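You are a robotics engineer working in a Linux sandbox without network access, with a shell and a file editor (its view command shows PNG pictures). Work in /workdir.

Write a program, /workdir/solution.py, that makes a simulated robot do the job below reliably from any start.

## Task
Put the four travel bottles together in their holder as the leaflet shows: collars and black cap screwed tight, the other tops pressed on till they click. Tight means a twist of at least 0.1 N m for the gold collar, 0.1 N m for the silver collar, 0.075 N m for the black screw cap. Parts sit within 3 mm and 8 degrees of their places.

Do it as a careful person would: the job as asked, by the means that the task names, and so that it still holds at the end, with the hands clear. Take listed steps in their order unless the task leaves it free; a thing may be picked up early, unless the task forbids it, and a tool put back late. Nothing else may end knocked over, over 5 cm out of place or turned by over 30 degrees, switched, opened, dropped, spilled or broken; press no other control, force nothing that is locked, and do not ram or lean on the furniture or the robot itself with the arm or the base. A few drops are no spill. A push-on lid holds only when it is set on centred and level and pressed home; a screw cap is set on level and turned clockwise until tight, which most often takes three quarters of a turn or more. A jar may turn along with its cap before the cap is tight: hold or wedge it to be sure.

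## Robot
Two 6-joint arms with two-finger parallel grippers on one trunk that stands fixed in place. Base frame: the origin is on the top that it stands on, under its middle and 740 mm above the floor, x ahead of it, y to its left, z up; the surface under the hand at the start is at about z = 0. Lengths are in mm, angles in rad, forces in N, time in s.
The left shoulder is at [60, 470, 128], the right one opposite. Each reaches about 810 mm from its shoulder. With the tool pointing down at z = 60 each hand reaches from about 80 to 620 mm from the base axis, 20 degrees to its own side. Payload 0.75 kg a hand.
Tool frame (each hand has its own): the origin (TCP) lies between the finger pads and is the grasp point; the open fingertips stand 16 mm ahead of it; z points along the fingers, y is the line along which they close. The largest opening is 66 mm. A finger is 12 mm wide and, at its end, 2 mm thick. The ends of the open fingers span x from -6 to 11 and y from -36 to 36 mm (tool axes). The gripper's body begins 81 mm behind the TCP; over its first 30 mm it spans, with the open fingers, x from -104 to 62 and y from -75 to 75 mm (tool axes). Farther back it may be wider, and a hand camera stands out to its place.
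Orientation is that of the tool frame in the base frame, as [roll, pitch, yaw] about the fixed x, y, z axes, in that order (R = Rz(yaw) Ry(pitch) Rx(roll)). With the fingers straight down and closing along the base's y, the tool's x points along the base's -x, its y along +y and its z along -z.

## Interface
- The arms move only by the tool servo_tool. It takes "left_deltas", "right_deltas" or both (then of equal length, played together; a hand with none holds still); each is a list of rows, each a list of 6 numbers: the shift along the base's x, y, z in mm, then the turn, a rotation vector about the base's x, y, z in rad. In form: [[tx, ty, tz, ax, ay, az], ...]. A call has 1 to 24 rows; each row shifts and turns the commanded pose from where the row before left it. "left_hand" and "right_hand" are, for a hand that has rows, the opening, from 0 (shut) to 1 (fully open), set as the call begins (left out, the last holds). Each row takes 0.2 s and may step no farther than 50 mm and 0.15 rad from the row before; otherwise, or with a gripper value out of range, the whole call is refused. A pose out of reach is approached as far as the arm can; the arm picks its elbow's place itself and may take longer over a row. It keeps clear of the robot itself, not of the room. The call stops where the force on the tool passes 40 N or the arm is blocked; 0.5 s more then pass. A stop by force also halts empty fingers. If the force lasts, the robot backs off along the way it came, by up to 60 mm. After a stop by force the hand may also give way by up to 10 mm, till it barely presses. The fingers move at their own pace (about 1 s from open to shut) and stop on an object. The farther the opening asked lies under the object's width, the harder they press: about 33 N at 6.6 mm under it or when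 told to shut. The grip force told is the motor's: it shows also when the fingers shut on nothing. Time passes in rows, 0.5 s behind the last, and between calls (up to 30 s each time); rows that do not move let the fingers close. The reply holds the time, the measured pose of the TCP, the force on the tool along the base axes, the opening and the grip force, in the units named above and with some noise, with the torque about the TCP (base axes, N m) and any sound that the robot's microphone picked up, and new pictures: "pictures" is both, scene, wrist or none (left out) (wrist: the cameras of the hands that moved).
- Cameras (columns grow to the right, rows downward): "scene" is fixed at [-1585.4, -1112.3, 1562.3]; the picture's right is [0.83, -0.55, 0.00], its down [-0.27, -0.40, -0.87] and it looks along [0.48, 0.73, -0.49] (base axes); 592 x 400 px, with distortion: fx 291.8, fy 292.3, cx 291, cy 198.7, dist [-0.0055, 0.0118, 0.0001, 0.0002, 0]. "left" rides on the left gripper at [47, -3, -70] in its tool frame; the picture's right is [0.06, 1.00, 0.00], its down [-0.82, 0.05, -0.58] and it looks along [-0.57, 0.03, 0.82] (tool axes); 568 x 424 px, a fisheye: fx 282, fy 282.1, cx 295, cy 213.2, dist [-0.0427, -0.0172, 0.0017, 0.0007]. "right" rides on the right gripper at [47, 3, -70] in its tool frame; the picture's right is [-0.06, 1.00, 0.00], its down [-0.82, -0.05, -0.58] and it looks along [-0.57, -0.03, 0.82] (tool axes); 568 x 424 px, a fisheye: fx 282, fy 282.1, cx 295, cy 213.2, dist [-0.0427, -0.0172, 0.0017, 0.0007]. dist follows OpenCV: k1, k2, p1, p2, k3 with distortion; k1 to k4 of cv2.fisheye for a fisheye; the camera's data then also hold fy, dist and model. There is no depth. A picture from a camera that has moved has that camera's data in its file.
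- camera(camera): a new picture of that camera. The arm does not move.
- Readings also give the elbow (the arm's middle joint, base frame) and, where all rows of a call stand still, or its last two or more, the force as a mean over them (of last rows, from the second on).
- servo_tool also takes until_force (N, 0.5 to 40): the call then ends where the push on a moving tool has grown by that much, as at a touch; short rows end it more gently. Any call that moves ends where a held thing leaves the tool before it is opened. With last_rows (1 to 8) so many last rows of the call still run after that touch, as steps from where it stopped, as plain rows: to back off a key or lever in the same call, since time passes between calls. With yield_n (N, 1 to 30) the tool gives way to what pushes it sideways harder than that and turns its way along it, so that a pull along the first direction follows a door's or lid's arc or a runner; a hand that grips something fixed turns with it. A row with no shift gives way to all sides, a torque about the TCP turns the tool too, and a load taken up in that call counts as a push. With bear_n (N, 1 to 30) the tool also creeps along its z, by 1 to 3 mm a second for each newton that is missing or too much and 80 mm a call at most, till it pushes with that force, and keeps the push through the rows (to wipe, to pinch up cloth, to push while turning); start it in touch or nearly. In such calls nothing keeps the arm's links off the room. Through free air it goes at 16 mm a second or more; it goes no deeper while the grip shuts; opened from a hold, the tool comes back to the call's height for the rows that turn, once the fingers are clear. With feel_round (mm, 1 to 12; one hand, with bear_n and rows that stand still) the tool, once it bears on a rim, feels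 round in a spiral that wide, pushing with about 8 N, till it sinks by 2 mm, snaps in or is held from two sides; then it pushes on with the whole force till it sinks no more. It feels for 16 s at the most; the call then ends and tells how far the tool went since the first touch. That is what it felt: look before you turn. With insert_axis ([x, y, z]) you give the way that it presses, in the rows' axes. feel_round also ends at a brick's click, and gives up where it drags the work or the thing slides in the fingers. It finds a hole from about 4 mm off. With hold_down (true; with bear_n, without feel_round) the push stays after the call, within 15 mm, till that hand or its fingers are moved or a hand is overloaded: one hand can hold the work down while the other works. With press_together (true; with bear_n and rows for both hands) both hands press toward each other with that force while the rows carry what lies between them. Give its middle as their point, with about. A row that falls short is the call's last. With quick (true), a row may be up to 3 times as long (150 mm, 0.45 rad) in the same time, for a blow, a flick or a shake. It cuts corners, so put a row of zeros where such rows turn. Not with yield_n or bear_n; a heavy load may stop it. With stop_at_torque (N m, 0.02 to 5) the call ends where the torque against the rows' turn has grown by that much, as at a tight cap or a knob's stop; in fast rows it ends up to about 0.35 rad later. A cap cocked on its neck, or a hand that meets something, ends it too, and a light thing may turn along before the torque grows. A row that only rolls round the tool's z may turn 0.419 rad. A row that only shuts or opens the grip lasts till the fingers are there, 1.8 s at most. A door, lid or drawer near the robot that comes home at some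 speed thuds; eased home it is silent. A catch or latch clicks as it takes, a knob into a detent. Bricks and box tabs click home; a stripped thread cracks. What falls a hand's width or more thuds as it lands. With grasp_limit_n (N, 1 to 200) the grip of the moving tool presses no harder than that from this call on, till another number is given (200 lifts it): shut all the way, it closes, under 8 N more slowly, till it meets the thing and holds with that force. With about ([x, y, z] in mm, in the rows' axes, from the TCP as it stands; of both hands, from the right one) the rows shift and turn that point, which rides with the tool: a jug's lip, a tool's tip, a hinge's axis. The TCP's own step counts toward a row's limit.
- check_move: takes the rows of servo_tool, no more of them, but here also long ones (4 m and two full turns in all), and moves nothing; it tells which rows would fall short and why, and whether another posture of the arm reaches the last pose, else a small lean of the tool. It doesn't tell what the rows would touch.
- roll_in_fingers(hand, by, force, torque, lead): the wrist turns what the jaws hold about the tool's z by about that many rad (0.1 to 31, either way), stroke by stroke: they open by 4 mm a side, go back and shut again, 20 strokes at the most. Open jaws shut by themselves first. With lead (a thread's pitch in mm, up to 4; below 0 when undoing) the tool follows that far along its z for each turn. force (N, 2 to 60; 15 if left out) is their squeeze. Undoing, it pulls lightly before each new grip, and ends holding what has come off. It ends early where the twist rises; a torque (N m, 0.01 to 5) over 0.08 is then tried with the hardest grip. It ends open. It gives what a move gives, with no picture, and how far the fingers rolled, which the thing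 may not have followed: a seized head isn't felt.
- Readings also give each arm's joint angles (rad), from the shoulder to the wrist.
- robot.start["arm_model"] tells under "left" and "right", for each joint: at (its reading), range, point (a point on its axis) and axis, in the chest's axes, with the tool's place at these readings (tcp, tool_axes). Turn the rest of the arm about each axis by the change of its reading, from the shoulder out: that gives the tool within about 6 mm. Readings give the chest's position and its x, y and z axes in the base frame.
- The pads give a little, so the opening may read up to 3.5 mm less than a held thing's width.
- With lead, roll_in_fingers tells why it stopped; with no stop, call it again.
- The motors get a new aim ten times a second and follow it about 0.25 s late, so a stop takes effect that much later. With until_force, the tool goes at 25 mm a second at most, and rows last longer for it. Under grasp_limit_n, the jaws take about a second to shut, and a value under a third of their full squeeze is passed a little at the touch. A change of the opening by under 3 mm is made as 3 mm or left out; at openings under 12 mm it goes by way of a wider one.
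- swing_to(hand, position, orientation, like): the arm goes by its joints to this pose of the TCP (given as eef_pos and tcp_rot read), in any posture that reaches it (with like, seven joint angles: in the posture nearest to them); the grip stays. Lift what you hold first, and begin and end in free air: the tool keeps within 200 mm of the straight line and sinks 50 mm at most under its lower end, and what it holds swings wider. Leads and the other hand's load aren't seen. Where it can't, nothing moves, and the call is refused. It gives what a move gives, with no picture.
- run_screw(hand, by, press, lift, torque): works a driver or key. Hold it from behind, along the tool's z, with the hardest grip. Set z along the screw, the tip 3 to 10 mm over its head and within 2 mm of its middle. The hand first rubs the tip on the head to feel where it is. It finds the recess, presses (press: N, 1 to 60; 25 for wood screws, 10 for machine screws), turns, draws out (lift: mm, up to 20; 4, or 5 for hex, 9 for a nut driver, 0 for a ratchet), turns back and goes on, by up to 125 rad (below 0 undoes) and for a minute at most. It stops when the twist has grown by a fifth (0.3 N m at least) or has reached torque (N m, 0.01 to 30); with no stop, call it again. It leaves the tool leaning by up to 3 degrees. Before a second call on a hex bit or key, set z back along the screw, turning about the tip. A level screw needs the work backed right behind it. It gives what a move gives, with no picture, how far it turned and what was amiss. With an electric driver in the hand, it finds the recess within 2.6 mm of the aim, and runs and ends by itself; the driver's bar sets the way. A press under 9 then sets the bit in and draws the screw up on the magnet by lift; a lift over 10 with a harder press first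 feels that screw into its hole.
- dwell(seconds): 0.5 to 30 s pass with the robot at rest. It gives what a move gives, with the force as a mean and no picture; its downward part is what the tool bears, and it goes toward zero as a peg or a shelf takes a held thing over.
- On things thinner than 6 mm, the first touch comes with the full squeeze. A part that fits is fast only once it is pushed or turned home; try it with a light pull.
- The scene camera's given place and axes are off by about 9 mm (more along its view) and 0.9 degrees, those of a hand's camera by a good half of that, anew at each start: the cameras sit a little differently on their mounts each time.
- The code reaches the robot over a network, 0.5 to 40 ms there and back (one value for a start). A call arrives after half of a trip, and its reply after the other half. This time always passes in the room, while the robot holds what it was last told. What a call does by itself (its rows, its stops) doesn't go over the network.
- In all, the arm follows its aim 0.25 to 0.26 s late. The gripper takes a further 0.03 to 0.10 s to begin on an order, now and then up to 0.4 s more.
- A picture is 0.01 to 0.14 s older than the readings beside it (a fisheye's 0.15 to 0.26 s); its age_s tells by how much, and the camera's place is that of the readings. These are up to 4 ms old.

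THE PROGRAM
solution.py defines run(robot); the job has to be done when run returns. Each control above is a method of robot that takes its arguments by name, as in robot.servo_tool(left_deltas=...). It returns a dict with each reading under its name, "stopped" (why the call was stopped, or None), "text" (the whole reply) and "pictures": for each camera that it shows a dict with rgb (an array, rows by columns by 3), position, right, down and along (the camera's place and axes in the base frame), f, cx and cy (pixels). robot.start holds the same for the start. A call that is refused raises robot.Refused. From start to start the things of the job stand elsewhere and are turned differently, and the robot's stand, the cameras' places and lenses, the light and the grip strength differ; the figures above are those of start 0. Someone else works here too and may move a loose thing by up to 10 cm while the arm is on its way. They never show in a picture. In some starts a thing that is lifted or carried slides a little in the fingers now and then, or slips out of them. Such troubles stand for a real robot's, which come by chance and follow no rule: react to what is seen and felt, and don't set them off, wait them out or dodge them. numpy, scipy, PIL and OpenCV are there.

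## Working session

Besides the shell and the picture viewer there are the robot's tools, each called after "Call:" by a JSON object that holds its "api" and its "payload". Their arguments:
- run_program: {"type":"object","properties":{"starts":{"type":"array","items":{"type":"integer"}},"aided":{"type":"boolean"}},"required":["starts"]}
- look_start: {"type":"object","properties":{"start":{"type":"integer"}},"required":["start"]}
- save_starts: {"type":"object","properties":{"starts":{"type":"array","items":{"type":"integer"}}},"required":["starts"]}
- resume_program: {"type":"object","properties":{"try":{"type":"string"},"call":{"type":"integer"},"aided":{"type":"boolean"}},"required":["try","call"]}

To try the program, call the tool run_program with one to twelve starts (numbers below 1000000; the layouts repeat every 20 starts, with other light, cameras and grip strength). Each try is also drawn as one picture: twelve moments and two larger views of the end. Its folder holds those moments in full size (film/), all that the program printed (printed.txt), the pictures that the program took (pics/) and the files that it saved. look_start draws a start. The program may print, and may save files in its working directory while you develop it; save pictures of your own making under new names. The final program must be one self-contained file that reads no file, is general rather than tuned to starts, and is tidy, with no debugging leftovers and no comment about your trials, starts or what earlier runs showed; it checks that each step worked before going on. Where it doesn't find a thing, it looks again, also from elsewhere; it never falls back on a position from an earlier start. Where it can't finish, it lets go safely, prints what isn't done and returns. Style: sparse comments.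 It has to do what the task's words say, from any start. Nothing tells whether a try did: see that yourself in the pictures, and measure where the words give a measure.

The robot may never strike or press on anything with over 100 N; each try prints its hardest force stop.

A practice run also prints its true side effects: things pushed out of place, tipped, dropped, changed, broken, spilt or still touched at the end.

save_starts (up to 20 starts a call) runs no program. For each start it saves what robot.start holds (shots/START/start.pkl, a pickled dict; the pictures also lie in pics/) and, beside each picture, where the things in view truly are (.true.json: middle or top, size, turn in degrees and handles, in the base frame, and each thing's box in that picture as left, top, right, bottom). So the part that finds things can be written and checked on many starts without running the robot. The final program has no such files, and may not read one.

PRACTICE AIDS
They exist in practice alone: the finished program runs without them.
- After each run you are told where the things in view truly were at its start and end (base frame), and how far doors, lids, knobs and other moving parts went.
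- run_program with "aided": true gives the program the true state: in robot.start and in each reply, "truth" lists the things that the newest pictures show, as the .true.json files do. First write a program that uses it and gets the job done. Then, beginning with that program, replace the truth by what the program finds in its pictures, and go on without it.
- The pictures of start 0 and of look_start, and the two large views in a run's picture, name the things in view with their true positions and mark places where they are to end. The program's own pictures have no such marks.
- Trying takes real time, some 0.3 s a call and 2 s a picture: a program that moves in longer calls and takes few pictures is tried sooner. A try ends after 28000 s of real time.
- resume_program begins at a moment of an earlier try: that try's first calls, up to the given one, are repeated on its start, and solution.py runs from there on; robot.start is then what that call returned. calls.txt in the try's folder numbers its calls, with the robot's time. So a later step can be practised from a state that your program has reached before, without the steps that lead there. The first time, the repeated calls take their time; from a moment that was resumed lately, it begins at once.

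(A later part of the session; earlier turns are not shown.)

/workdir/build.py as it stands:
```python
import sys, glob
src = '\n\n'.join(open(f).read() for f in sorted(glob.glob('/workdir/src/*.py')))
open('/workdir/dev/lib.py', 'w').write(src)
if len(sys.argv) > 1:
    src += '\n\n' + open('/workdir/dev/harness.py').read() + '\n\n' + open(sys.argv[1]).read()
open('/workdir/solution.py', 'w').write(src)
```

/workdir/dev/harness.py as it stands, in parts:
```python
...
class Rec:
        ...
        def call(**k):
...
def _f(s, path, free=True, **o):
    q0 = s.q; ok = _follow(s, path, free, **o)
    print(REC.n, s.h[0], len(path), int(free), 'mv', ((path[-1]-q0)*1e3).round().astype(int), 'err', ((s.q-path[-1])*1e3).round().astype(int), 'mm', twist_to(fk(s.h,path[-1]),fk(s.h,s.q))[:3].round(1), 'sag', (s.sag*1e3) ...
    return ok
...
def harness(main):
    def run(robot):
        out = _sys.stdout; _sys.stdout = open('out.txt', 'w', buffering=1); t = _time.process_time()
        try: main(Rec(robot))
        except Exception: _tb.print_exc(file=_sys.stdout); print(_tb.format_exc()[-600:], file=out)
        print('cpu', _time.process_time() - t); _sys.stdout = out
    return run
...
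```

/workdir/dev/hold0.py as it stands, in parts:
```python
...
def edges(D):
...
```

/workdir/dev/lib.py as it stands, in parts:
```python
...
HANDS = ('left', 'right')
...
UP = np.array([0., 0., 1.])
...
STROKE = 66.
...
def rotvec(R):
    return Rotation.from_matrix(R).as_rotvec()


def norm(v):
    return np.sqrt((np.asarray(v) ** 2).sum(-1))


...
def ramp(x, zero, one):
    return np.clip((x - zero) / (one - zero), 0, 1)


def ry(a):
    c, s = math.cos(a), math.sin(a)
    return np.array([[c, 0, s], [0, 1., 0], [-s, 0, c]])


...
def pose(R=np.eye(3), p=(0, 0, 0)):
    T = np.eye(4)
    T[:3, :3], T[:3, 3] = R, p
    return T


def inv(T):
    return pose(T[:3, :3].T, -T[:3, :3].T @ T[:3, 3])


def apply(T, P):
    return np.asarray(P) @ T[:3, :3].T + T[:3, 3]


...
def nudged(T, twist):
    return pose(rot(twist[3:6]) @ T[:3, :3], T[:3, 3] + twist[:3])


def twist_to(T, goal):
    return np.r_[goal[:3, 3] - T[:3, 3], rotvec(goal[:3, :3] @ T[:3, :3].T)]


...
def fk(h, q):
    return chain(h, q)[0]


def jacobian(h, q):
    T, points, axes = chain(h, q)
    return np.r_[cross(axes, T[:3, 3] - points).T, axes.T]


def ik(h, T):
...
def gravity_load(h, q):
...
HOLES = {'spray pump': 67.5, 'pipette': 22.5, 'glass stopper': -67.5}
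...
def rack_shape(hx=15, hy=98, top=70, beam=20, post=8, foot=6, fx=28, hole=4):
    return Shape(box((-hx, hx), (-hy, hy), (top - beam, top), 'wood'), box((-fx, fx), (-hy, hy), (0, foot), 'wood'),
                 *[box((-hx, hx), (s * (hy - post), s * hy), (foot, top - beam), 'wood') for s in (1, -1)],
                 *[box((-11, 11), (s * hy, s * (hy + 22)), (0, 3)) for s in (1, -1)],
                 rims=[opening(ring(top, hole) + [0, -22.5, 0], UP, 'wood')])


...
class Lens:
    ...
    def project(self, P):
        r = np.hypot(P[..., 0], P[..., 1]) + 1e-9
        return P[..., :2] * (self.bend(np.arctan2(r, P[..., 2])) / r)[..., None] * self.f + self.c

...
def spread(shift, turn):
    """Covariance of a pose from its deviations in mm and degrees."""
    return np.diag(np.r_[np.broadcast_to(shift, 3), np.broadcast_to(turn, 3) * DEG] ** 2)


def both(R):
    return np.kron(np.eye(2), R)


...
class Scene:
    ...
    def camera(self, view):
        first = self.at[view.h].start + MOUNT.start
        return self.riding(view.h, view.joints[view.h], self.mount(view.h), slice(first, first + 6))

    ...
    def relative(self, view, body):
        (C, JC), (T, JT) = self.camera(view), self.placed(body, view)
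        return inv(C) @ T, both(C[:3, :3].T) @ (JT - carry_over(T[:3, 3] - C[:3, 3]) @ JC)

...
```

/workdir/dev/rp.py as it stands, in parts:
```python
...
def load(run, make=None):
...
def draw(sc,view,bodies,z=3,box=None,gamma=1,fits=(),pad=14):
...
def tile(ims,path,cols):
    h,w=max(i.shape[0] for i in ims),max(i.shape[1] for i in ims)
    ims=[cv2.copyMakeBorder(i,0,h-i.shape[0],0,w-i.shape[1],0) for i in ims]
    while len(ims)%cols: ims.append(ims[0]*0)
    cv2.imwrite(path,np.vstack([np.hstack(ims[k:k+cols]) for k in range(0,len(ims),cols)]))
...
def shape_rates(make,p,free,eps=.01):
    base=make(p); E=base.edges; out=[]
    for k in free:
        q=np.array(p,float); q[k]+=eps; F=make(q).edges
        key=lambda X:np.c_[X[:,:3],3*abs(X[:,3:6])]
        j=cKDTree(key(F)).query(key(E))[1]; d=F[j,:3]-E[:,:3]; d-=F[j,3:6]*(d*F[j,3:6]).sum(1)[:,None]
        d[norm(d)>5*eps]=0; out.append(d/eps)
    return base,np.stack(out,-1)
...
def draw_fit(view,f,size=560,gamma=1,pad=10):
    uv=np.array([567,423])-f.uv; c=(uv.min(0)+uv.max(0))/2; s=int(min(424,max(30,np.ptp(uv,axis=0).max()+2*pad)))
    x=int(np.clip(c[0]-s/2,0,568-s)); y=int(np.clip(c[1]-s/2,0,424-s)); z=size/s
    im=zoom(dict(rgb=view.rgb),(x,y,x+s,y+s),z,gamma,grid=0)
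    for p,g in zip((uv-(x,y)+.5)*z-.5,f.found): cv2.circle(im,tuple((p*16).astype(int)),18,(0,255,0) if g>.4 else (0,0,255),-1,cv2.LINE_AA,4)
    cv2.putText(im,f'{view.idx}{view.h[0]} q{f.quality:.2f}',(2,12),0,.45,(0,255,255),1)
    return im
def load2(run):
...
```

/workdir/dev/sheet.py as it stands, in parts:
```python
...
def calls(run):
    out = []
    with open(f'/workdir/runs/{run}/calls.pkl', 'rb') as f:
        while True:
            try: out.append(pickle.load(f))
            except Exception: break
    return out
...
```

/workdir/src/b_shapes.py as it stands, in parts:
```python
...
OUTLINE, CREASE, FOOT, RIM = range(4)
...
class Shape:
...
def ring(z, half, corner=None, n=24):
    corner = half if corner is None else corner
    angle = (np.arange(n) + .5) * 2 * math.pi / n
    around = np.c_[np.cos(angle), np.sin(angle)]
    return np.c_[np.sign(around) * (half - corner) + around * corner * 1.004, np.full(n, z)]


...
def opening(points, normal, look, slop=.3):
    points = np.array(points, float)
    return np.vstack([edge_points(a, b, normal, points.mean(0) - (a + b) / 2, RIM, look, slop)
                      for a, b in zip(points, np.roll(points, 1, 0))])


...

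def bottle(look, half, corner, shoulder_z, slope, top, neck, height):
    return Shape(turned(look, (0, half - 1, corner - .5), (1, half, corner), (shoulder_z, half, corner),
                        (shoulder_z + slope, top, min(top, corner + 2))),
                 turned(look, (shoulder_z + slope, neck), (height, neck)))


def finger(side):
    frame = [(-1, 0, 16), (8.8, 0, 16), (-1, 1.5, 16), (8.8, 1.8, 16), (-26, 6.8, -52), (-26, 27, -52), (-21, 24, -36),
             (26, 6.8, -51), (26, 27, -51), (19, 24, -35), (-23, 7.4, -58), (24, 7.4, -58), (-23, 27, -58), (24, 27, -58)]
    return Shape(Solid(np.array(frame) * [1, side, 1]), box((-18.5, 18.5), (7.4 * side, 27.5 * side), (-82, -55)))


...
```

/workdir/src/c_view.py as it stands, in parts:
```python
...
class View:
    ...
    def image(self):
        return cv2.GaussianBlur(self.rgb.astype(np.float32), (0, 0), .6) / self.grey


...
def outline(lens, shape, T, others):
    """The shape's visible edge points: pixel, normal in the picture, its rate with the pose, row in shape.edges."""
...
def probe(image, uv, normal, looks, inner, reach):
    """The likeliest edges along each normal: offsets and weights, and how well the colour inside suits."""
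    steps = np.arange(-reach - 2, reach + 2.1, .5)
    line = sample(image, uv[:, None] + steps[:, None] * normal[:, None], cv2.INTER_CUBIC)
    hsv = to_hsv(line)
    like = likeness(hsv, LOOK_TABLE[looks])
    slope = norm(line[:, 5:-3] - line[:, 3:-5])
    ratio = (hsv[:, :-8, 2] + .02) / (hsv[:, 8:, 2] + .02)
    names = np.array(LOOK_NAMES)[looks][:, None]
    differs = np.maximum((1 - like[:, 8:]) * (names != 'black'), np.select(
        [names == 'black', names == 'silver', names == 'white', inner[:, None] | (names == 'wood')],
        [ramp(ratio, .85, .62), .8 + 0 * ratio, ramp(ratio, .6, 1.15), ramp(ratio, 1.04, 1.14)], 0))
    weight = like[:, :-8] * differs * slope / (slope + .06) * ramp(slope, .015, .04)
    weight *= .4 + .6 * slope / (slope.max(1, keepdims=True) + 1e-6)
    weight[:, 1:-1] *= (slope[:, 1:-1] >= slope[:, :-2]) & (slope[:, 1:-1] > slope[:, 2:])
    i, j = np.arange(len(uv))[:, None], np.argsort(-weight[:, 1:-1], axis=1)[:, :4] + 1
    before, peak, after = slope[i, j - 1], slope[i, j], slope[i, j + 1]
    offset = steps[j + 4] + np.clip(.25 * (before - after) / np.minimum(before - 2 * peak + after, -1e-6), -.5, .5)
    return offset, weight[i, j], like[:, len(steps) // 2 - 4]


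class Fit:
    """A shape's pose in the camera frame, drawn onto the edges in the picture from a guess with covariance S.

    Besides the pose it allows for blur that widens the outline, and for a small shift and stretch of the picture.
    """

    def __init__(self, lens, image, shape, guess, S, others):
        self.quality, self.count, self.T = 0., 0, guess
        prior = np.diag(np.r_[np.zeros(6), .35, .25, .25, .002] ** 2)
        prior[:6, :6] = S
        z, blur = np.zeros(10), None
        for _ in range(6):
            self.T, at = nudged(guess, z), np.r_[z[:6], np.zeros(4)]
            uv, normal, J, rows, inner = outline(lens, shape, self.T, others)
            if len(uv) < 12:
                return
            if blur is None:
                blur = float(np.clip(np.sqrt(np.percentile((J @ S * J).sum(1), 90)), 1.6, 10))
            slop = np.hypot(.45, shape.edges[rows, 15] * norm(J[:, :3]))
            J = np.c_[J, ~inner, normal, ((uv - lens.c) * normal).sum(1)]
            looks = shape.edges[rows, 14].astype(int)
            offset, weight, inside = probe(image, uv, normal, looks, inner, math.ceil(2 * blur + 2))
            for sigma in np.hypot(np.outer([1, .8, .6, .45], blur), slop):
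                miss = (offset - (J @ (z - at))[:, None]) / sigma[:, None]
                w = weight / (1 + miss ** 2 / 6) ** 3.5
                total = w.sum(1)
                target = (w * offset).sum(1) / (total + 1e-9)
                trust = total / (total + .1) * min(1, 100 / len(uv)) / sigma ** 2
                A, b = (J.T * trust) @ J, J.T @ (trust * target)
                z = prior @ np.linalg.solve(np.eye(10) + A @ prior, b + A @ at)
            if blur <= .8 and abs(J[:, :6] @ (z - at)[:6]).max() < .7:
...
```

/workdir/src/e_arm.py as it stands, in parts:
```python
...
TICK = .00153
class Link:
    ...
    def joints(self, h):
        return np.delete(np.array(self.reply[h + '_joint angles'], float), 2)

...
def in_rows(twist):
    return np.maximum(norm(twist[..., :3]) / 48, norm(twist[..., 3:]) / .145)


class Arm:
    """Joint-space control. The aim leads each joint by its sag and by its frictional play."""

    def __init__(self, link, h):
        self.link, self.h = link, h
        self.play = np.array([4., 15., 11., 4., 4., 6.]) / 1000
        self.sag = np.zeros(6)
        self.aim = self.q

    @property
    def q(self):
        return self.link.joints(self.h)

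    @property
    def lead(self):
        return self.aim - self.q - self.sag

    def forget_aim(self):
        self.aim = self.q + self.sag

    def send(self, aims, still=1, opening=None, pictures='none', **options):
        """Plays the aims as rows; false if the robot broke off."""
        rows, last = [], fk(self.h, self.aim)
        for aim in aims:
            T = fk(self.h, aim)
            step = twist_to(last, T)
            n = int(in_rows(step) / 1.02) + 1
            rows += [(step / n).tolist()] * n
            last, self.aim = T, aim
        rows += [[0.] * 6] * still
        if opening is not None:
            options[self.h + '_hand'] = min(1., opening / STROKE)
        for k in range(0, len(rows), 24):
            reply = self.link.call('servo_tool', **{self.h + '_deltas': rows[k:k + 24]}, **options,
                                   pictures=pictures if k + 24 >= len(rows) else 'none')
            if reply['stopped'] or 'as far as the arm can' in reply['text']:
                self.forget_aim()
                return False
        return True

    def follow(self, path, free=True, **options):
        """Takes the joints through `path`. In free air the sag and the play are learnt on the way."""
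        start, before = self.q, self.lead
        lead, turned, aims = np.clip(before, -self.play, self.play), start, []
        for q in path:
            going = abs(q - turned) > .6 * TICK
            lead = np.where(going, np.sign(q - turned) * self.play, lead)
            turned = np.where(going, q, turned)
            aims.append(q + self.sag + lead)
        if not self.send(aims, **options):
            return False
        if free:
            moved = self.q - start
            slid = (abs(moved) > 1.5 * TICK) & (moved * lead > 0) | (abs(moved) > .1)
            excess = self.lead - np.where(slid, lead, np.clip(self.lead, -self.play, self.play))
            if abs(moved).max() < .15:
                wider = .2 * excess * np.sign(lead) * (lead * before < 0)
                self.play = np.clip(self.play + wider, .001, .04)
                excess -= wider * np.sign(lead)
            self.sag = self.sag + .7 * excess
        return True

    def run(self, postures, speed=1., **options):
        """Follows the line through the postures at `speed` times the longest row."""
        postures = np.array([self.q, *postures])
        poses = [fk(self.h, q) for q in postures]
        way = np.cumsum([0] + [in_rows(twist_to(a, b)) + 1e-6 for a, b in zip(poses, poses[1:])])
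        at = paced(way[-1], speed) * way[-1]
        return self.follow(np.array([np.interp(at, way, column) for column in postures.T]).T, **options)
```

```bash
cd /workdir && cat > /tmp/e.py <<'EOF'
import sys; sys.path.insert(0,'/workdir/dev')
from rp import *
def J_(r,h): return np.delete(np.array(r[h+'_joint angles'],float),2)
for run in ('008_start14','008_start0','008_start11'):
  C=[(n,k,{a:b for a,b in r.items() if a!='pictures'}) for n,k,r in calls(run)]
  for h in HANDS:
    T=fk(h,J_(C[0][2],h)); A=[];b=[]; rows=[]
    for n,k,r in C[1:]:
        if h+'_deltas' not in k: continue
        D=np.array(k[h+'_deltas']); Q=[]
        for d in D: T=nudged(T,d); Q.append(ik(h,T))
        if abs(D[-1]).max()>0: continue
        q=J_(r,h); aim=Q[-1]; Ji=np.linalg.inv(jacobian(h,aim))
        Q=np.array(Q); sg=np.zeros(6)
        for j in range(6):
            dq=aim[j]-Q[::-1,j]; i=np.argmax(abs(dq)>.03); sg[j]=np.sign(dq[i]) if abs(dq[i])>.03 else 0
        B=Ji@np.block([[np.eye(3),np.zeros((3,3))],[np.zeros((3,3)),T[:3,:3]]])
        g=np.diag(gravity_load(h,q))[:,1:5]
        A.append(np.c_[B,-np.diag(sg),g]); b.append(q-aim); rows.append(sg)
    A=np.array(A); b=np.array(b); m=np.array(rows)!=0
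    x=np.linalg.lstsq(A[m],b[m],rcond=None)[0]; res=(b-A@x)*m
    R0=fk(h,J_(C[0][2],h))[:3,:3]
    print(run,h,len(A),'off',x[:3],x[3:6]*1e3,'down?',rotvec(R0.T@ry(math.pi))*1e3,'play',x[6:12]*1e3,'g',x[12:]*1e3,'\n   rms',np.sqrt((res**2).sum(0)/m.sum(0))*1e3,'raw',b.std(0)*1e3)
EOF
python /tmp/e.py
```

```text
008_start14 left 30 off [-0.63  0.72  7.79] [ 12.86 -15.19  -0.92] down? [ 13.46 -18.02  -5.07] play [5.28 7.57 6.17 2.26 2.21 3.22] g [ 2.55  2.12  6.68 -5.34] 
   rms [2.98 3.59 3.55 2.71 3.34 4.1 ] raw [ 8.86 11.72 14.61 13.33 17.91 10.55]
008_start14 right 30 off [-0.33 -0.37  8.48] [-14.19 -18.62   0.62] down? [-13.52 -17.98   7.08] play [6.31 8.25 6.64 3.35 1.94 5.43] g [ 3.82  1.64 10.66 21.29] 
   rms [2.36 3.15 2.76 3.86 2.6  5.36] raw [ 9.06 16.49 11.1  15.12 16.27 13.15]
008_start0 left 21 off [-0.96  0.93 10.62] [ 19.37 -17.41  -0.6 ] down? [ 18.22 -16.36  -8.44] play [ 5.57 11.49  8.11  0.29  2.89  4.52] g [ 3.49  1.8  22.29 12.02] 
   rms [2.11 3.29 3.11 3.78 2.1  4.3 ] raw [10.35 13.09 18.89 16.06 16.51 12.57]
008_start0 right 33 off [-0.3  -1.15  7.06] [-14.47 -12.96   3.43] down? [-15.64 -13.1    9.  ] play [ 3.42  9.06  6.99 -1.65  1.49  3.72] g [ 2.83  2.31 23.06  7.41] 
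   rms [2.75 4.7  4.63 3.35 4.11 4.43] raw [ 7.73 10.86 13.35 13.02 17.02 12.06]
008_start11 left 21 off [0.18 0.43 7.29] [ 15.78 -16.53   0.26] down? [ 17.57 -12.39  -3.81] play [4.12 9.71 7.6  1.95 0.3  4.12] g [ 3.13  1.84 26.33 37.85] 
   rms [2.16 3.39 3.26 2.19 3.16 3.38] raw [ 8.76 14.64 18.2  27.42 16.39 31.66]
008_start11 right 42 off [ 0.53  0.1  10.54] [-23.47 -18.88  -1.01] down? [-20.1  -17.24   9.3 ] play [3.61 9.95 8.05 0.57 0.95 4.56] g [ 2.77  3.03 23.97 23.44] 
   rms [2.51 4.18 6.61 4.07 3.98 6.12] raw [11.75 28.55 42.24 21.56 33.92 25.82]
```

```bash
cd /workdir && python - <<'EOF'
p='src/e_arm.py'; s=open(p).read()
a=s.index("class Arm:"); b=s.index("    def run(self, postures")
s=s[:a]+'''class Arm:
    """Joint-space control. The aim leads each joint by its sag and by its frictional play, both learnt on the way."""
    COMMAND, PLAY, SAG, REST = slice(0, 6), slice(6, 12), slice(12, 18), slice(18, 24)

    def __init__(self, link, h):
        self.link, self.h = link, h
        self.x = np.r_[np.zeros(6), 4.5, 11, 8.5, 2.5, 2.5, 4.5, 0, 3, 2.2, 20, 15, 0, np.zeros(6)] / 1000
        self.P = np.diag(np.r_[np.zeros(6), 1.5, 3, 3, 1.5, 1.5, 1.5, 0, .7, 1, 10, 12, 0, np.full(6, 2)] ** 2) / 1e6
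        self.forget_aim()

    @property
    def q(self):
        return self.link.joints(self.h)

    @property
    def play(self):
        return np.maximum(self.x[self.PLAY], .001)

    def sag(self, q):
        return self.x[self.SAG] * gravity_load(self.h, q) + self.x[self.REST]

    @property
    def lead(self):
        return self.aim - self.q + self.sag(self.q)

    def forget_aim(self):
        self.aim = self.q - self.sag(self.q)
        self.P[:6], self.P[:, :6] = 0, 0
        self.P[:6, :6] = spread(5, 1)

    def send(self, aims, still=1, opening=None, pictures='none', **options):
        """Plays the aims as rows; false if the robot broke off."""
        rows, last = [], fk(self.h, self.aim)
        for aim in aims:
            T = fk(self.h, aim)
            step = twist_to(last, T)
            n = int(in_rows(step) / 1.02) + 1
            rows += [(step / n).tolist()] * n
            last, self.aim = T, aim
        rows += [[0.] * 6] * still
        if opening is not None:
            options[self.h + '_hand'] = min(1., opening / STROKE)
        for k in range(0, len(rows), 24):
            reply = self.link.call('servo_tool', **{self.h + '_deltas': rows[k:k + 24]}, **options,
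                                   pictures=pictures if k + 24 >= len(rows) else 'none')
            if reply['stopped'] or 'as far as the arm can' in reply['text']:
                self.forget_aim()
                return False
        return True

    def follow(self, path, free=True, **options):
        """Takes the joints through `path`; `free` tells that nothing is touched on the way."""
        start, play = self.q, self.play
        lead, turned, aims = np.clip(self.lead, -play, play), start, []
        for q in path:
            going = abs(q - turned) > .6 * TICK
            lead = np.where(going, np.sign(q - turned) * play, lead)
            turned = np.where(going, q, turned)
            aims.append(q - self.sag(q) + lead)
        if not self.send(aims, **options):
            return False
        if free:
            self.learn(self.q - start, lead)
        return True

    def learn(self, moved, lead):
        kept = math.exp(-norm(moved) / .5 - .03)
        self.x[self.REST] *= kept
        self.P[self.REST] *= kept
        self.P[:, self.REST] *= kept
        self.P[self.REST, self.REST] += np.eye(6) * (1 - kept ** 2) * .002 ** 2
        slid = (abs(moved) > 1.5 * TICK) & (moved * lead > 0)
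        side = np.sign(np.where(slid, lead, self.lead))
        rates = np.linalg.solve(jacobian(self.h, self.aim), pose6(fk(self.h, self.aim)))
        H = np.c_[rates, -np.diag(side), np.diag(gravity_load(self.h, self.q)), np.eye(6)]
        sigma = np.hypot(.0008, .4 * self.play * ramp(norm(moved), .03, .3))
        sigma[~slid & (abs(self.lead) < self.play)] = 1
        gain = self.P @ H.T @ np.linalg.inv(H @ self.P @ H.T + np.diag(sigma ** 2))
        step = gain @ (side * self.play - self.lead)
        self.P -= gain @ H @ self.P
        self.x[6:] += step[6:]
        self.aim = self.aim + rates @ step[:6]

'''+s[b:]
s=s.replace("pose6(fk(self.h, self.aim))","mixed").replace('''        rates = np.linalg.solve(''','''        mixed = np.eye(6)
        mixed[3:, 3:] = fk(self.h, self.aim)[:3, :3]
        rates = np.linalg.solve(''')
open(p,'w').write(s)
p='dev/harness.py'; s=open(p).read()
s=s.replace("'sag', (s.sag*1e3).round().astype(int), 'play', (s.play*1e3).round().astype(int)","'lead', (s.lead*1e3).round().astype(int), 'play', (s.play*1e3).round(1)")
open(p,'w').write(s)
EOF
python build.py
cat >> dev/rp.py <<'EOF'
def looks(run):
    out=[]
    with open(f'/workdir/runs/{run}/looks.pkl','rb') as f:
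        while True:
            try: out.append(pickle.load(f))
            except Exception: break
    return out
def set_state(sc,L):
    sc.x=L[3].copy(); sc.seen_from=dict(L[4])
    for b,(T,h) in zip(sc.bodies,L[5]): b.T,b.hand=T,h
EOF
cat > /tmp/f.py <<'EOF'
import sys; sys.path.insert(0,'/workdir/dev')
from rp import *
names=sys.argv[2].split(','); ims=[]
for run in sys.argv[1].split(','):
    sg,V,tr=load2(run); sc=sg.scene; byi={(v.idx,v.h):v for v in V}
    for L in looks(run):
        if L[2] in names:
            set_state(sc,L); ims.append((names.index(L[2]),draw(sc,byi[L[0],L[1]],[sg.parts[L[2]]],box=int(sys.argv[3]),pad=6,gamma=.8)))
tile([i for _,i in sorted(ims,key=lambda x:x[0])],'/tmp/o.png',int(sys.argv[4]))
EOF
python /tmp/f.py 008_start0 "spray bottle,dropper bottle,roller bottle,dabber bottle" 380 4
```

```text
(no output)
```

View /tmp/o.png

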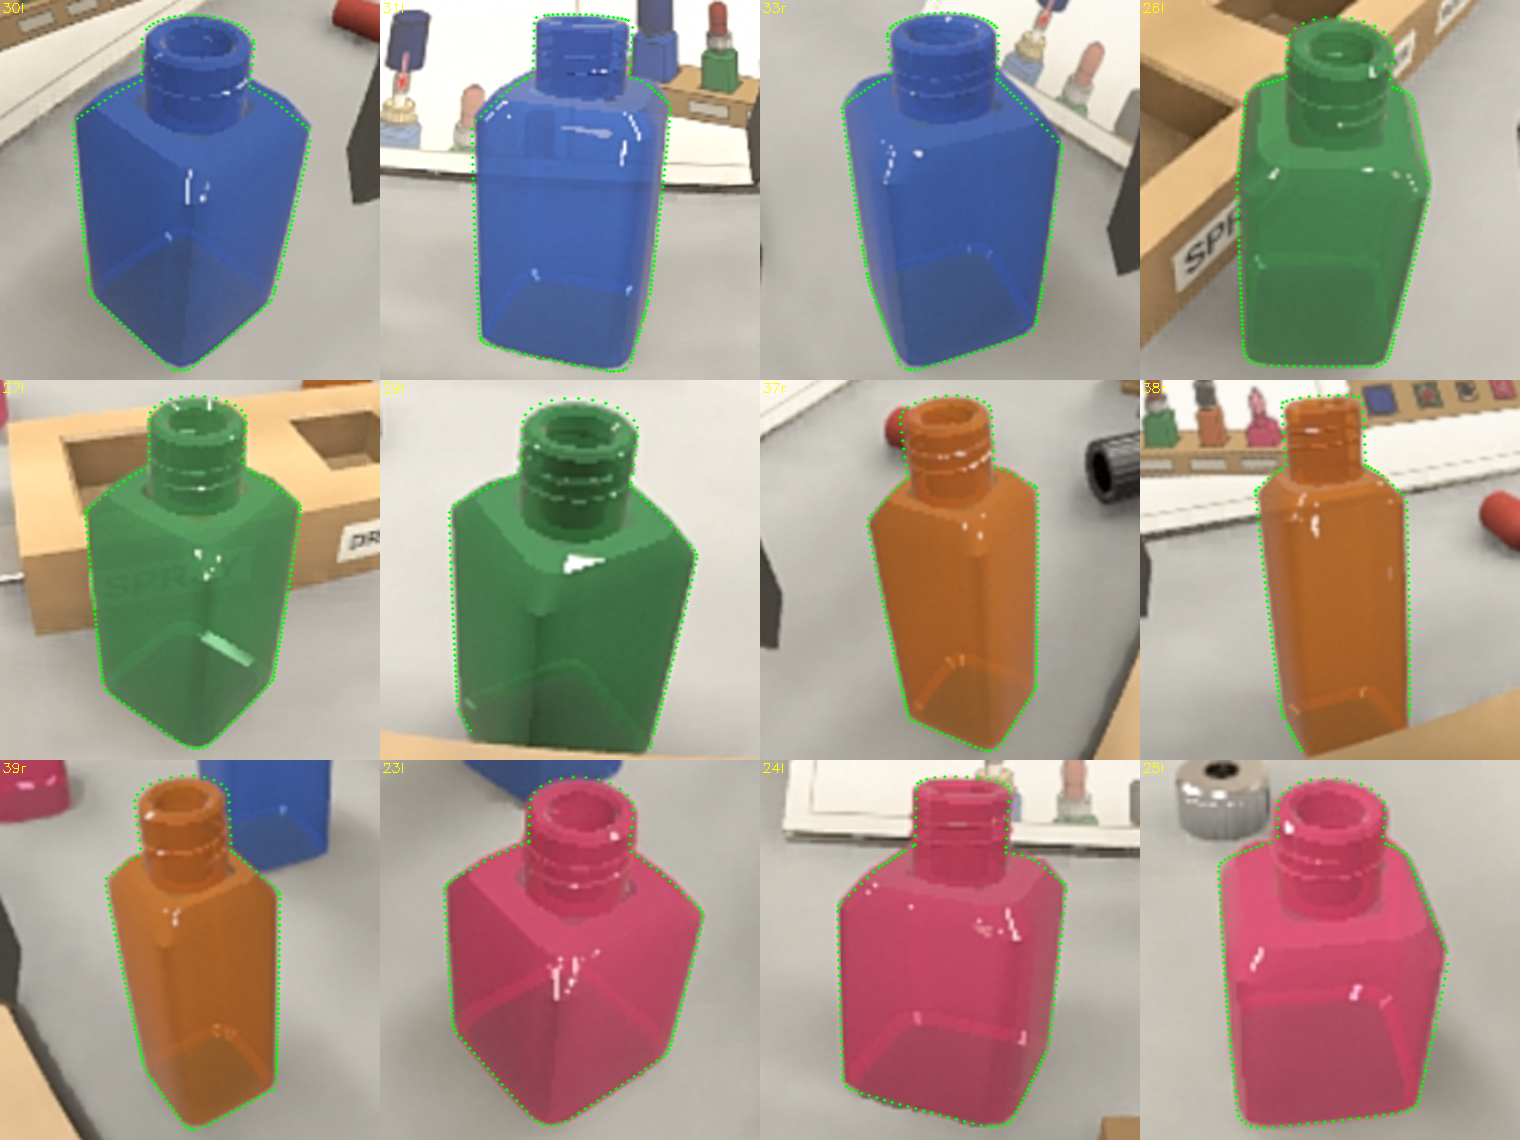

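```bash
cd /workdir && python /tmp/f.py 008_start0,008_start11 "gold collar,silver collar,spray head,roller ball,red bulb,black screw cap,blue cap" 230 7
```

```text
(no output)
```

View /tmp/o.png

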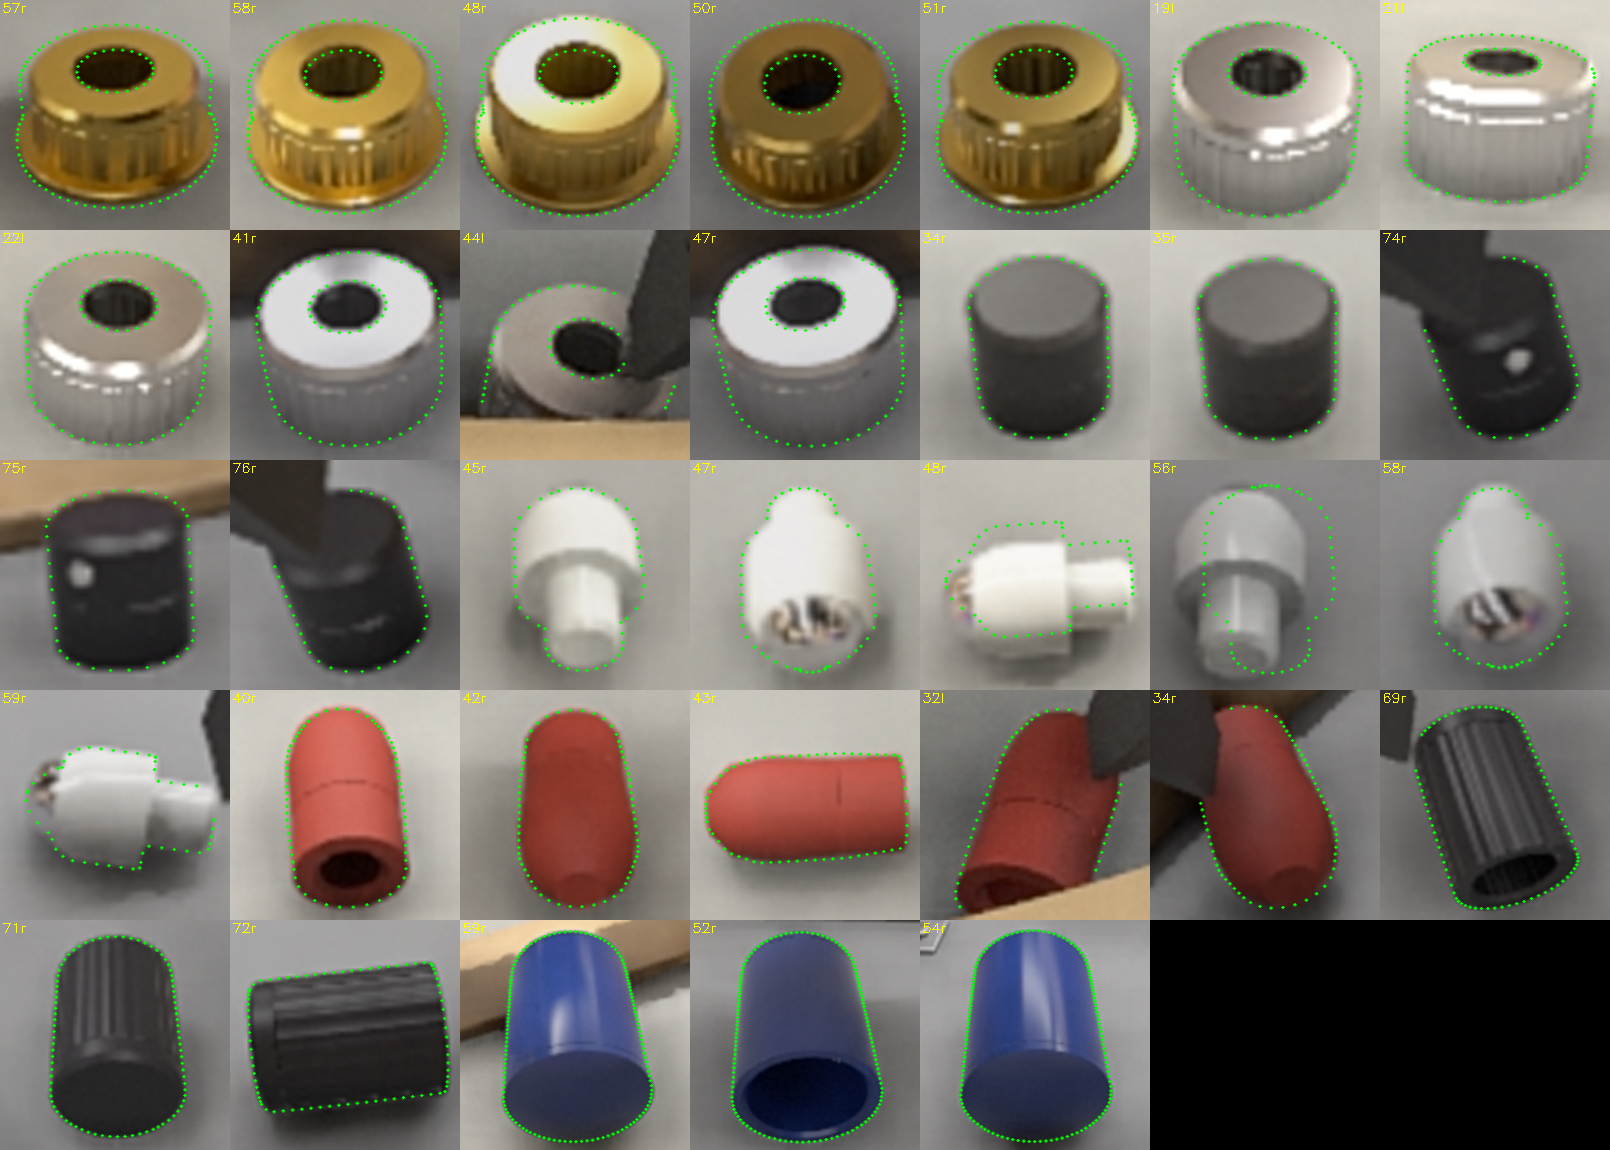

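```bash
cd /workdir && cat > /tmp/g.py <<'EOF'
import sys; sys.path.insert(0,'/workdir/dev')
from rp import *
ims=[]
for run in ('008_start11',):
    sg,V,tr=load2(run); sc=sg.scene; byi={(v.idx,v.h):v for v in V}
    for L in looks(run):
        if L[2] in HOLES:
            set_state(sc,L); v=byi[L[0],L[1]]
            c=np.array([567,423])-v.lens.project(apply(sc.relative(v,sg.parts[L[2]])[0],[0,0,50])); x,y=np.clip(c-[125,100],0,[568-250,424-230]).astype(int)
            ims.append(draw(sc,v,[sg.parts[n] for n in HOLES]+[sg.rack],z=2,box=(x,y,x+250,y+230),gamma=1))
tile(ims[:6],'/tmp/o.png',3)
EOF
python /tmp/g.py
```

```text
(no output)
```

View /tmp/o.png

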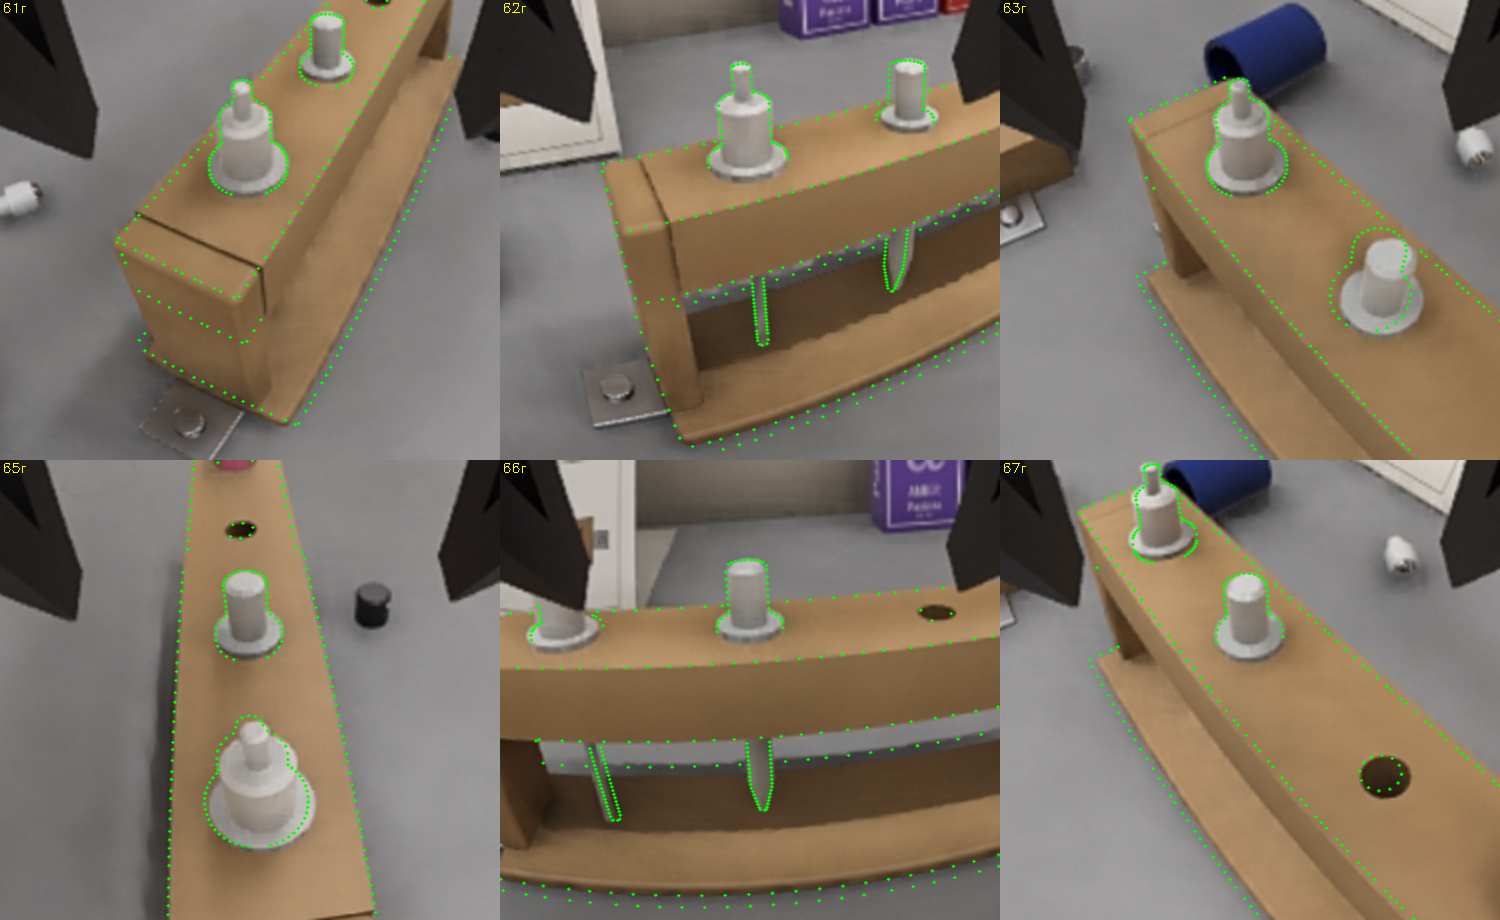

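```bash
cd /workdir && python - <<'EOF'
p='src/c_view.py'; s=open(p).read()
s=s.replace('''class Fit:
''','''def likeliest(offset, weight, J, S):
    """The pose step with most edges behind it, out of a grid along the least known directions; and the grid's pitch."""
    values, vectors = np.linalg.eigh(S)
    root = vectors * np.sqrt(np.maximum(values, 0))
    _, sizes, directions = np.linalg.svd(J @ root / len(J) ** .5, full_matrices=False)
    axes = [np.linspace(-3, 3, n) if n > 1 else [0] for n in np.minimum(2 * (2 * sizes[:3]).astype(int) + 1, (19, 15, 7))]
    grid = np.stack(np.meshgrid(*axes), -1).reshape(-1, 3)
    steps, few = grid @ directions[:3] @ root.T, slice(None, None, 1 + len(J) // 70)
    pitch = max(1., sizes[0] / 4, sizes[1] / 3, sizes[2] / 1.5, sizes[3])
    miss = (offset[few] - (steps @ J[few].T)[..., None]) / pitch
    support = (np.sqrt(weight[few]) / (1 + miss ** 2 / 2) ** 2).max(2).mean(1)
    return steps[np.argmax(support - .006 * (grid ** 2).sum(1))], pitch


class Fit:
''')
s=s.replace('''            if blur is None:
                blur = float(np.clip(np.sqrt(np.percentile((J @ S * J).sum(1), 90)), 1.6, 10))
''','''            first = blur is None
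            if first:
                blur = float(np.clip(np.sqrt(np.percentile((J @ S * J).sum(1), 90)), 1.6, 12))
''')
s=s.replace('''math.ceil(2 * blur + 2))
''','''math.ceil(2.5 * blur + 2))
            if first:
                z[:6], pitch = likeliest(offset, weight, J[:, :6], S)
                blur = min(blur, 1.6 * pitch)
''')
s=s.replace('''        [names == 'black', names == 'silver', names == 'white', inner[:, None] | (names == 'wood')],
        [ramp(ratio, .85, .62), .8 + 0 * ratio, ramp(ratio, .6, 1.15), ramp(ratio, 1.04, 1.14)], 0))''','''        [inner[:, None] | (names == 'wood'), names == 'black', names == 'silver', names == 'white'],
        [ramp(ratio, 1.04, 1.14), ramp(ratio, .85, .62), .8 + 0 * ratio, ramp(ratio, .6, 1.15)], 0))''')
open(p,'w').write(s)
EOF
grep -n "JAW\|RIM" src/*.py | head -20
```

```text
src/b_shapes.py:11:OUTLINE, CREASE, FOOT, RIM = range(4)
src/b_shapes.py:72:    return np.vstack([edge_points(a, b, normal, points.mean(0) - (a + b) / 2, RIM, look, slop)
src/b_shapes.py:93:JAW_EDGES = np.array([
src/b_shapes.py:104:            rims.append(edge_points(a + apart, b + apart, np.array([1, -side, -1]), outward, RIM, 'black', 0))
src/b_things.py:2:JAWS = open_jaws(JAW_EDGES)
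src/c_view.py:93:    inner = np.where(kind == RIM, f1 > .25, (kind == CREASE) & (f1 > .1) & (f2 > 0))
src/c_view.py:95:    rows = np.nonzero(inner | (kind != RIM) & (f1 * f2 < 0) & broad)[0]
src/c_view.py:103:    outward = E[:, 9:12] + E[:, 6:9] * np.where(E[:, 13] == RIM, 0, np.where(inner, -1, 1))[:, None]
src/d_scene.py:37:        self.jaws = {h: Body('jaws', JAWS) for h in HANDS}
src/d_scene.py:164:        return Fit(view.lens, image, body.shape, T, S, [] if body.shape is JAWS else self.others(view, body))
```

```bash
cd /workdir && python - <<'EOF'
p='src/c_view.py'; s=open(p).read()
s=s.replace('''        [inner[:, None] | (names == 'wood'), names == 'black', names == 'silver', names == 'white'],
        [ramp(ratio, 1.04, 1.14), ramp(ratio, .85, .62), .8''','''        [names == 'black', inner[:, None] | (names == 'wood'), names == 'silver', names == 'white'],
        [ramp(ratio, .85, .62), ramp(ratio, 1.04, 1.14), .8''')
open(p,'w').write(s)
p='src/b_shapes.py'; s=open(p).read()
a=s.index("def bottle("); b=s.index("def finger(")
s=s[:a]+'''def bottle(look, half, corner, shoulder_z, neck_z, top, neck, height):
    return Shape(turned(look, (0, half - .8, corner - .5), (1, half, corner), (shoulder_z, half, corner),
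                        (neck_z, top, corner)),
                 turned(look, (neck_z, neck), (height - 1, neck), (height, neck - .7)))


'''+s[b:]
open(p,'w').write(s)
EOF
python build.py
cat > dev/ba.py <<'EOF'
import sys; sys.path.insert(0,'/workdir/dev')
from rp import *
DOWN=-UP
M={
'spray bottle':(lambda p:bottle('blue',*p,74),[18,4,54,61,13.5,9.5]),
'dropper bottle':(lambda p:bottle('green',*p,68),[15,4,49,55,11,7.7]),
'roller bottle':(lambda p:bottle('orange',*p,74),[12,3,56,61,9,7]),
'dabber bottle':(lambda p:bottle('magenta',*p,54),[16,4,35,41,12,7.2]),
'blue cap':(lambda p:Shape(turned('blue',(0,p[0]),(p[1]-.6,p[0]),(p[1],p[0]-.6)),rims=[opening(ring(0,p[2]),DOWN,'blue')]),[17,46,15]),
'black screw cap':(lambda p:Shape(turned('black',(0,p[0]),(p[1]-.8,p[0]),(p[1],p[0]-.8)),rims=[opening(ring(0,p[2]),DOWN,'silver')]),[11,30,8]),
'gold collar':(lambda p:Shape(turned('gold',(0,p[0]),(p[1],p[0])),turned('gold',(p[1],p[2]),(p[3]-1.5,p[2]),(p[3],p[4])),rims=[opening(ring(p[3],p[5]),UP,'gold')]),[16.2,1.5,14.2,14,13,6]),
'silver collar':(lambda p:Shape(turned('silver',(0,p[0]),(p[1]-1.5,p[0]),(p[1],p[2])),rims=[opening(ring(p[1],p[3]),UP,'silver')]),[11.8,14,10.7,4.6]),
'spray head':(lambda p:Shape(turned('black',(0,p[0]),(p[1]-.6,p[0]),(p[1],p[0]-.6))),[7,14]),
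'red bulb':(lambda p:Shape(turned('red',(0,p[0]),(21,p[1]),(26,p[2]),(30.5,p[3]),(p[5],p[4])),rims=[opening(ring(0,p[6]),DOWN,'red')]),[8,9,8.6,6.3,3,33,4.6]),
'roller ball':(lambda p:Shape(turned('white',(0,p[0]-.7),(1,p[0]),(p[1],p[0])),turned('white',(p[1],p[2]),(16,p[2]),(p[3],p[4])),turned('silver',(p[3],4),(p[5]-1,2.8),(p[5],1))),[3.8,8.5,7,20,5.6,23]),
'spray pump':(lambda p:Shape(turned('white',(0,p[0]),(54,p[0]),n=12),turned('white',(54,4),(62,4)),turned('white',(62,p[1]),(p[2],p[1])),turned('white',(p[2],p[3]),(p[4],p[3])),turned('white',(p[4],p[5]),(p[6],p[5]),n=12)),[1.5,9,64,5.5,78,2,86]),
'pipette':(lambda p:Shape(turned('white',(0,1),(8,p[0]),(58,p[0]),n=12),turned('white',(58,p[1]),(p[2],p[1])),turned('white',(p[2],p[3]),(p[4]-.7,p[3]),(p[4],p[3]-.7))),[3,7.5,60,4.3,74]),
'glass stopper':(lambda p:Shape(turned('pink',(0,1.5),(34,1.5),n=12),turned('pink',(34,4),(42,4)),turned('pink',(42,p[0]),(p[1],p[2]),(p[3],p[4]),(p[6],p[5]))),[6,51,9,62,7,2.5,72]),
'rack':(lambda p:rack_shape(p[0],p[1],70,p[2],8,p[3],p[4],p[5]),[15,98,20,4,25,4.5]),
}
def gather(runs):
    D={}
    for run in runs:
        sg,V,tr=load2(run); sc=sg.scene; byi={(v.idx,v.h):v for v in V}; B={b.name:b for b in sc.bodies}
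        for L in looks(run):
            set_state(sc,L); v=byi[L[0],L[1]]
            for n in [L[2]]+['rack']*(L[2] in HOLES):
                if n in B and B[n].T is not None: D.setdefault(n,[]).append((v,sc.relative(v,B[n])[0],sc.others(v,B[n]),sc.camera(v)[0],run))
    return D
def adjust(name,items,iters=4):
    make,p0=M[name]; p=np.array(p0,float); n=len(p); Ts=[it[1] for it in items]
    if name in('blue cap','black screw cap'):
        sh=make(p); flip=pose(ry(math.pi),[0,0,p[1]]); sc={}
        for it,T in zip(items,Ts):
            for k,G in enumerate((T,T@flip)):
                f=Fit(it[0].lens,it[0].image(),sh,G,spread(1,1),it[2])
                if f.count:
                    r=sh.edges[f.rows,13]==RIM
                    if r.sum()>5: sc.setdefault(it[4],[0,0])[k]+=f.found[r].mean()-.4; print('   rim',it[4],it[0].idx,k,r.sum(),f.found[r].mean().round(2))
        Ts=[T@flip if it[4] in sc and sc[it[4]][1]>sc[it[4]][0] else T for it,T in zip(items,Ts)]
    for it in range(iters):
        sh,N=shape_rates(make,p,range(n)); A=np.eye(n)/1.5**2; b=(np.array(p0)-p)/1.5**2; qs=[]; fs=[]
        for (v,_,others,C,_),T in zip(items,Ts):
            R=both(C[:3,:3].T); S=R@spread((1,1,.5),(.3,.3,1))@R.T
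            if name in ('red bulb','roller ball'): S=S+R@spread(0,(2,2,2))@R.T
            im=v.image(); f=Fit(v.lens,im,sh,T,S,others)
            if f.count<25 or f.quality<.5: continue
            fs.append((v,f))
            uv,nr,J,rows,inner=outline(v.lens,sh,f.T,others); qs.append(f.quality)
            off,w,_=probe(im,uv,nr,sh.edges[rows,14].astype(int),inner,4)
            sig=1.6 if it<2 else .9
            ww=w/(1+(off/sig)**2/4)**3; tot=ww.sum(1); tg=(ww*off).sum(1)/(tot+1e-9); tr=tot/(tot+.1)/.7**2*min(1,60/len(uv))
            Jp=np.einsum('ij,ijk->ik',J[:,:3]@f.T[:3,:3],N[rows]); Jz=np.c_[J,~inner]
            pr=np.zeros((7,7)); pr[:6,:6]=np.linalg.inv(S+1e-9*np.eye(6)); pr[6,6]=1/.15**2
            z0=np.r_[twist_to(T,f.T),0]
            Azz=(Jz.T*tr)@Jz+pr; bz=Jz.T@(tr*tg)-pr@z0; Apz=(Jp.T*tr)@Jz
            A+=(Jp.T*tr)@Jp-Apz@np.linalg.solve(Azz,Apz.T); b+=Jp.T@(tr*tg)-Apz@np.linalg.solve(Azz,bz)
        p=p+np.linalg.solve(A,b)
    print('%-16s'%name,len(qs),'/',len(items),'q %.2f'%np.mean(qs),p,'+-',np.sqrt(np.diag(np.linalg.inv(A))),flush=True)
    return fs
if __name__=='__main__':
    D=gather(['008_start0','008_start2','008_start11','008_start14']); ims=[]
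    for n in M:
        fs=adjust(n,D[n])
        if n in sys.argv[1:]: ims+=[draw_fit(v,f,250) for v,f in fs[::max(1,len(fs)//6)][:6]]
    if ims: tile(ims,'/tmp/o.png',6)
EOF
python dev/ba.py "glass stopper" "roller ball" "silver collar"
```

```text
spray bottle     11 / 11 q 0.93 [18.03  5.91 55.82 59.92 15.19  9.6 ] +- [0.07 0.2  0.13 0.12 0.15 0.05]
dropper bottle   10 / 10 q 0.94 [14.97  4.71 49.59 53.83 12.2   8.09] +- [0.07 0.21 0.14 0.2  0.19 0.05]
roller bottle    12 / 12 q 0.90 [11.91  3.69 55.64 59.69  9.28  7.06] +- [0.06 0.2  0.14 0.19 0.18 0.04]
dabber bottle    12 / 12 q 0.94 [16.06  5.42 35.61 39.83 13.23  8.1 ] +- [0.05 0.15 0.12 0.17 0.17 0.04]
   rim 008_start0 59 1 72 0.24
   rim 008_start2 54 0 65 0.57
   rim 008_start2 56 1 72 0.0
   rim 008_start11 52 0 72 0.61
   rim 008_start11 54 1 72 0.22
blue cap         5 / 5 q 0.67 [16.81 46.25 13.95] +- [0.06 0.19 0.1 ]
   rim 008_start2 44 0 24 0.17
   rim 008_start2 46 1 24 0.72
   rim 008_start11 69 0 24 0.77
   rim 008_start11 71 1 24 0.24
   rim 008_start14 49 0 24 0.7
   rim 008_start14 51 1 24 0.14
black screw cap  9 / 9 q 0.93 [10.96 30.07  7.67] +- [0.03 0.08 0.09]
gold collar      10 / 10 q 0.88 [16.51  1.86 13.61 14.34 12.55  6.45] +- [0.06 0.23 0.05 0.1  0.08 0.04]
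silver collar    12 / 12 q 0.90 [11.96 14.28 11.18  4.58] +- [0.04 0.07 0.06 0.03]
spray head       8 / 10 q 0.98 [ 7.01 13.85] +- [0.04 0.1 ]
red bulb         8 / 11 q 0.94 [ 8.24  8.96  8.74  7.32  4.03 33.38  4.31] +- [0.06 0.05 0.06 0.11 0.26 0.17 0.07]
roller ball      12 / 12 q 0.79 [ 3.76  7.88  6.57 19.66  4.94 22.96] +- [0.05 0.1  0.04 0.13 0.1  0.11]
spray pump       12 / 12 q 0.89 [ 1.55  8.99 63.3   6.07 76.12  2.   84.96] +- [0.06 0.05 0.14 0.04 0.1  0.04 0.1 ]
pipette          12 / 12 q 0.91 [ 3.4   7.52 59.36  4.1  73.15] +- [0.07 0.05 0.16 0.03 0.1 ]
glass stopper    12 / 12 q 0.93 [ 6.96 46.6   8.68 59.08  8.53  2.12 72.31] +- [0.1  0.3  0.05 0.2  0.05 0.08 0.17]
rack             36 / 36 q 0.90 [15.96 99.03 20.08  4.41 24.81  4.62] +- [0.02 0.1  0.07 0.1  0.05 0.03]
```

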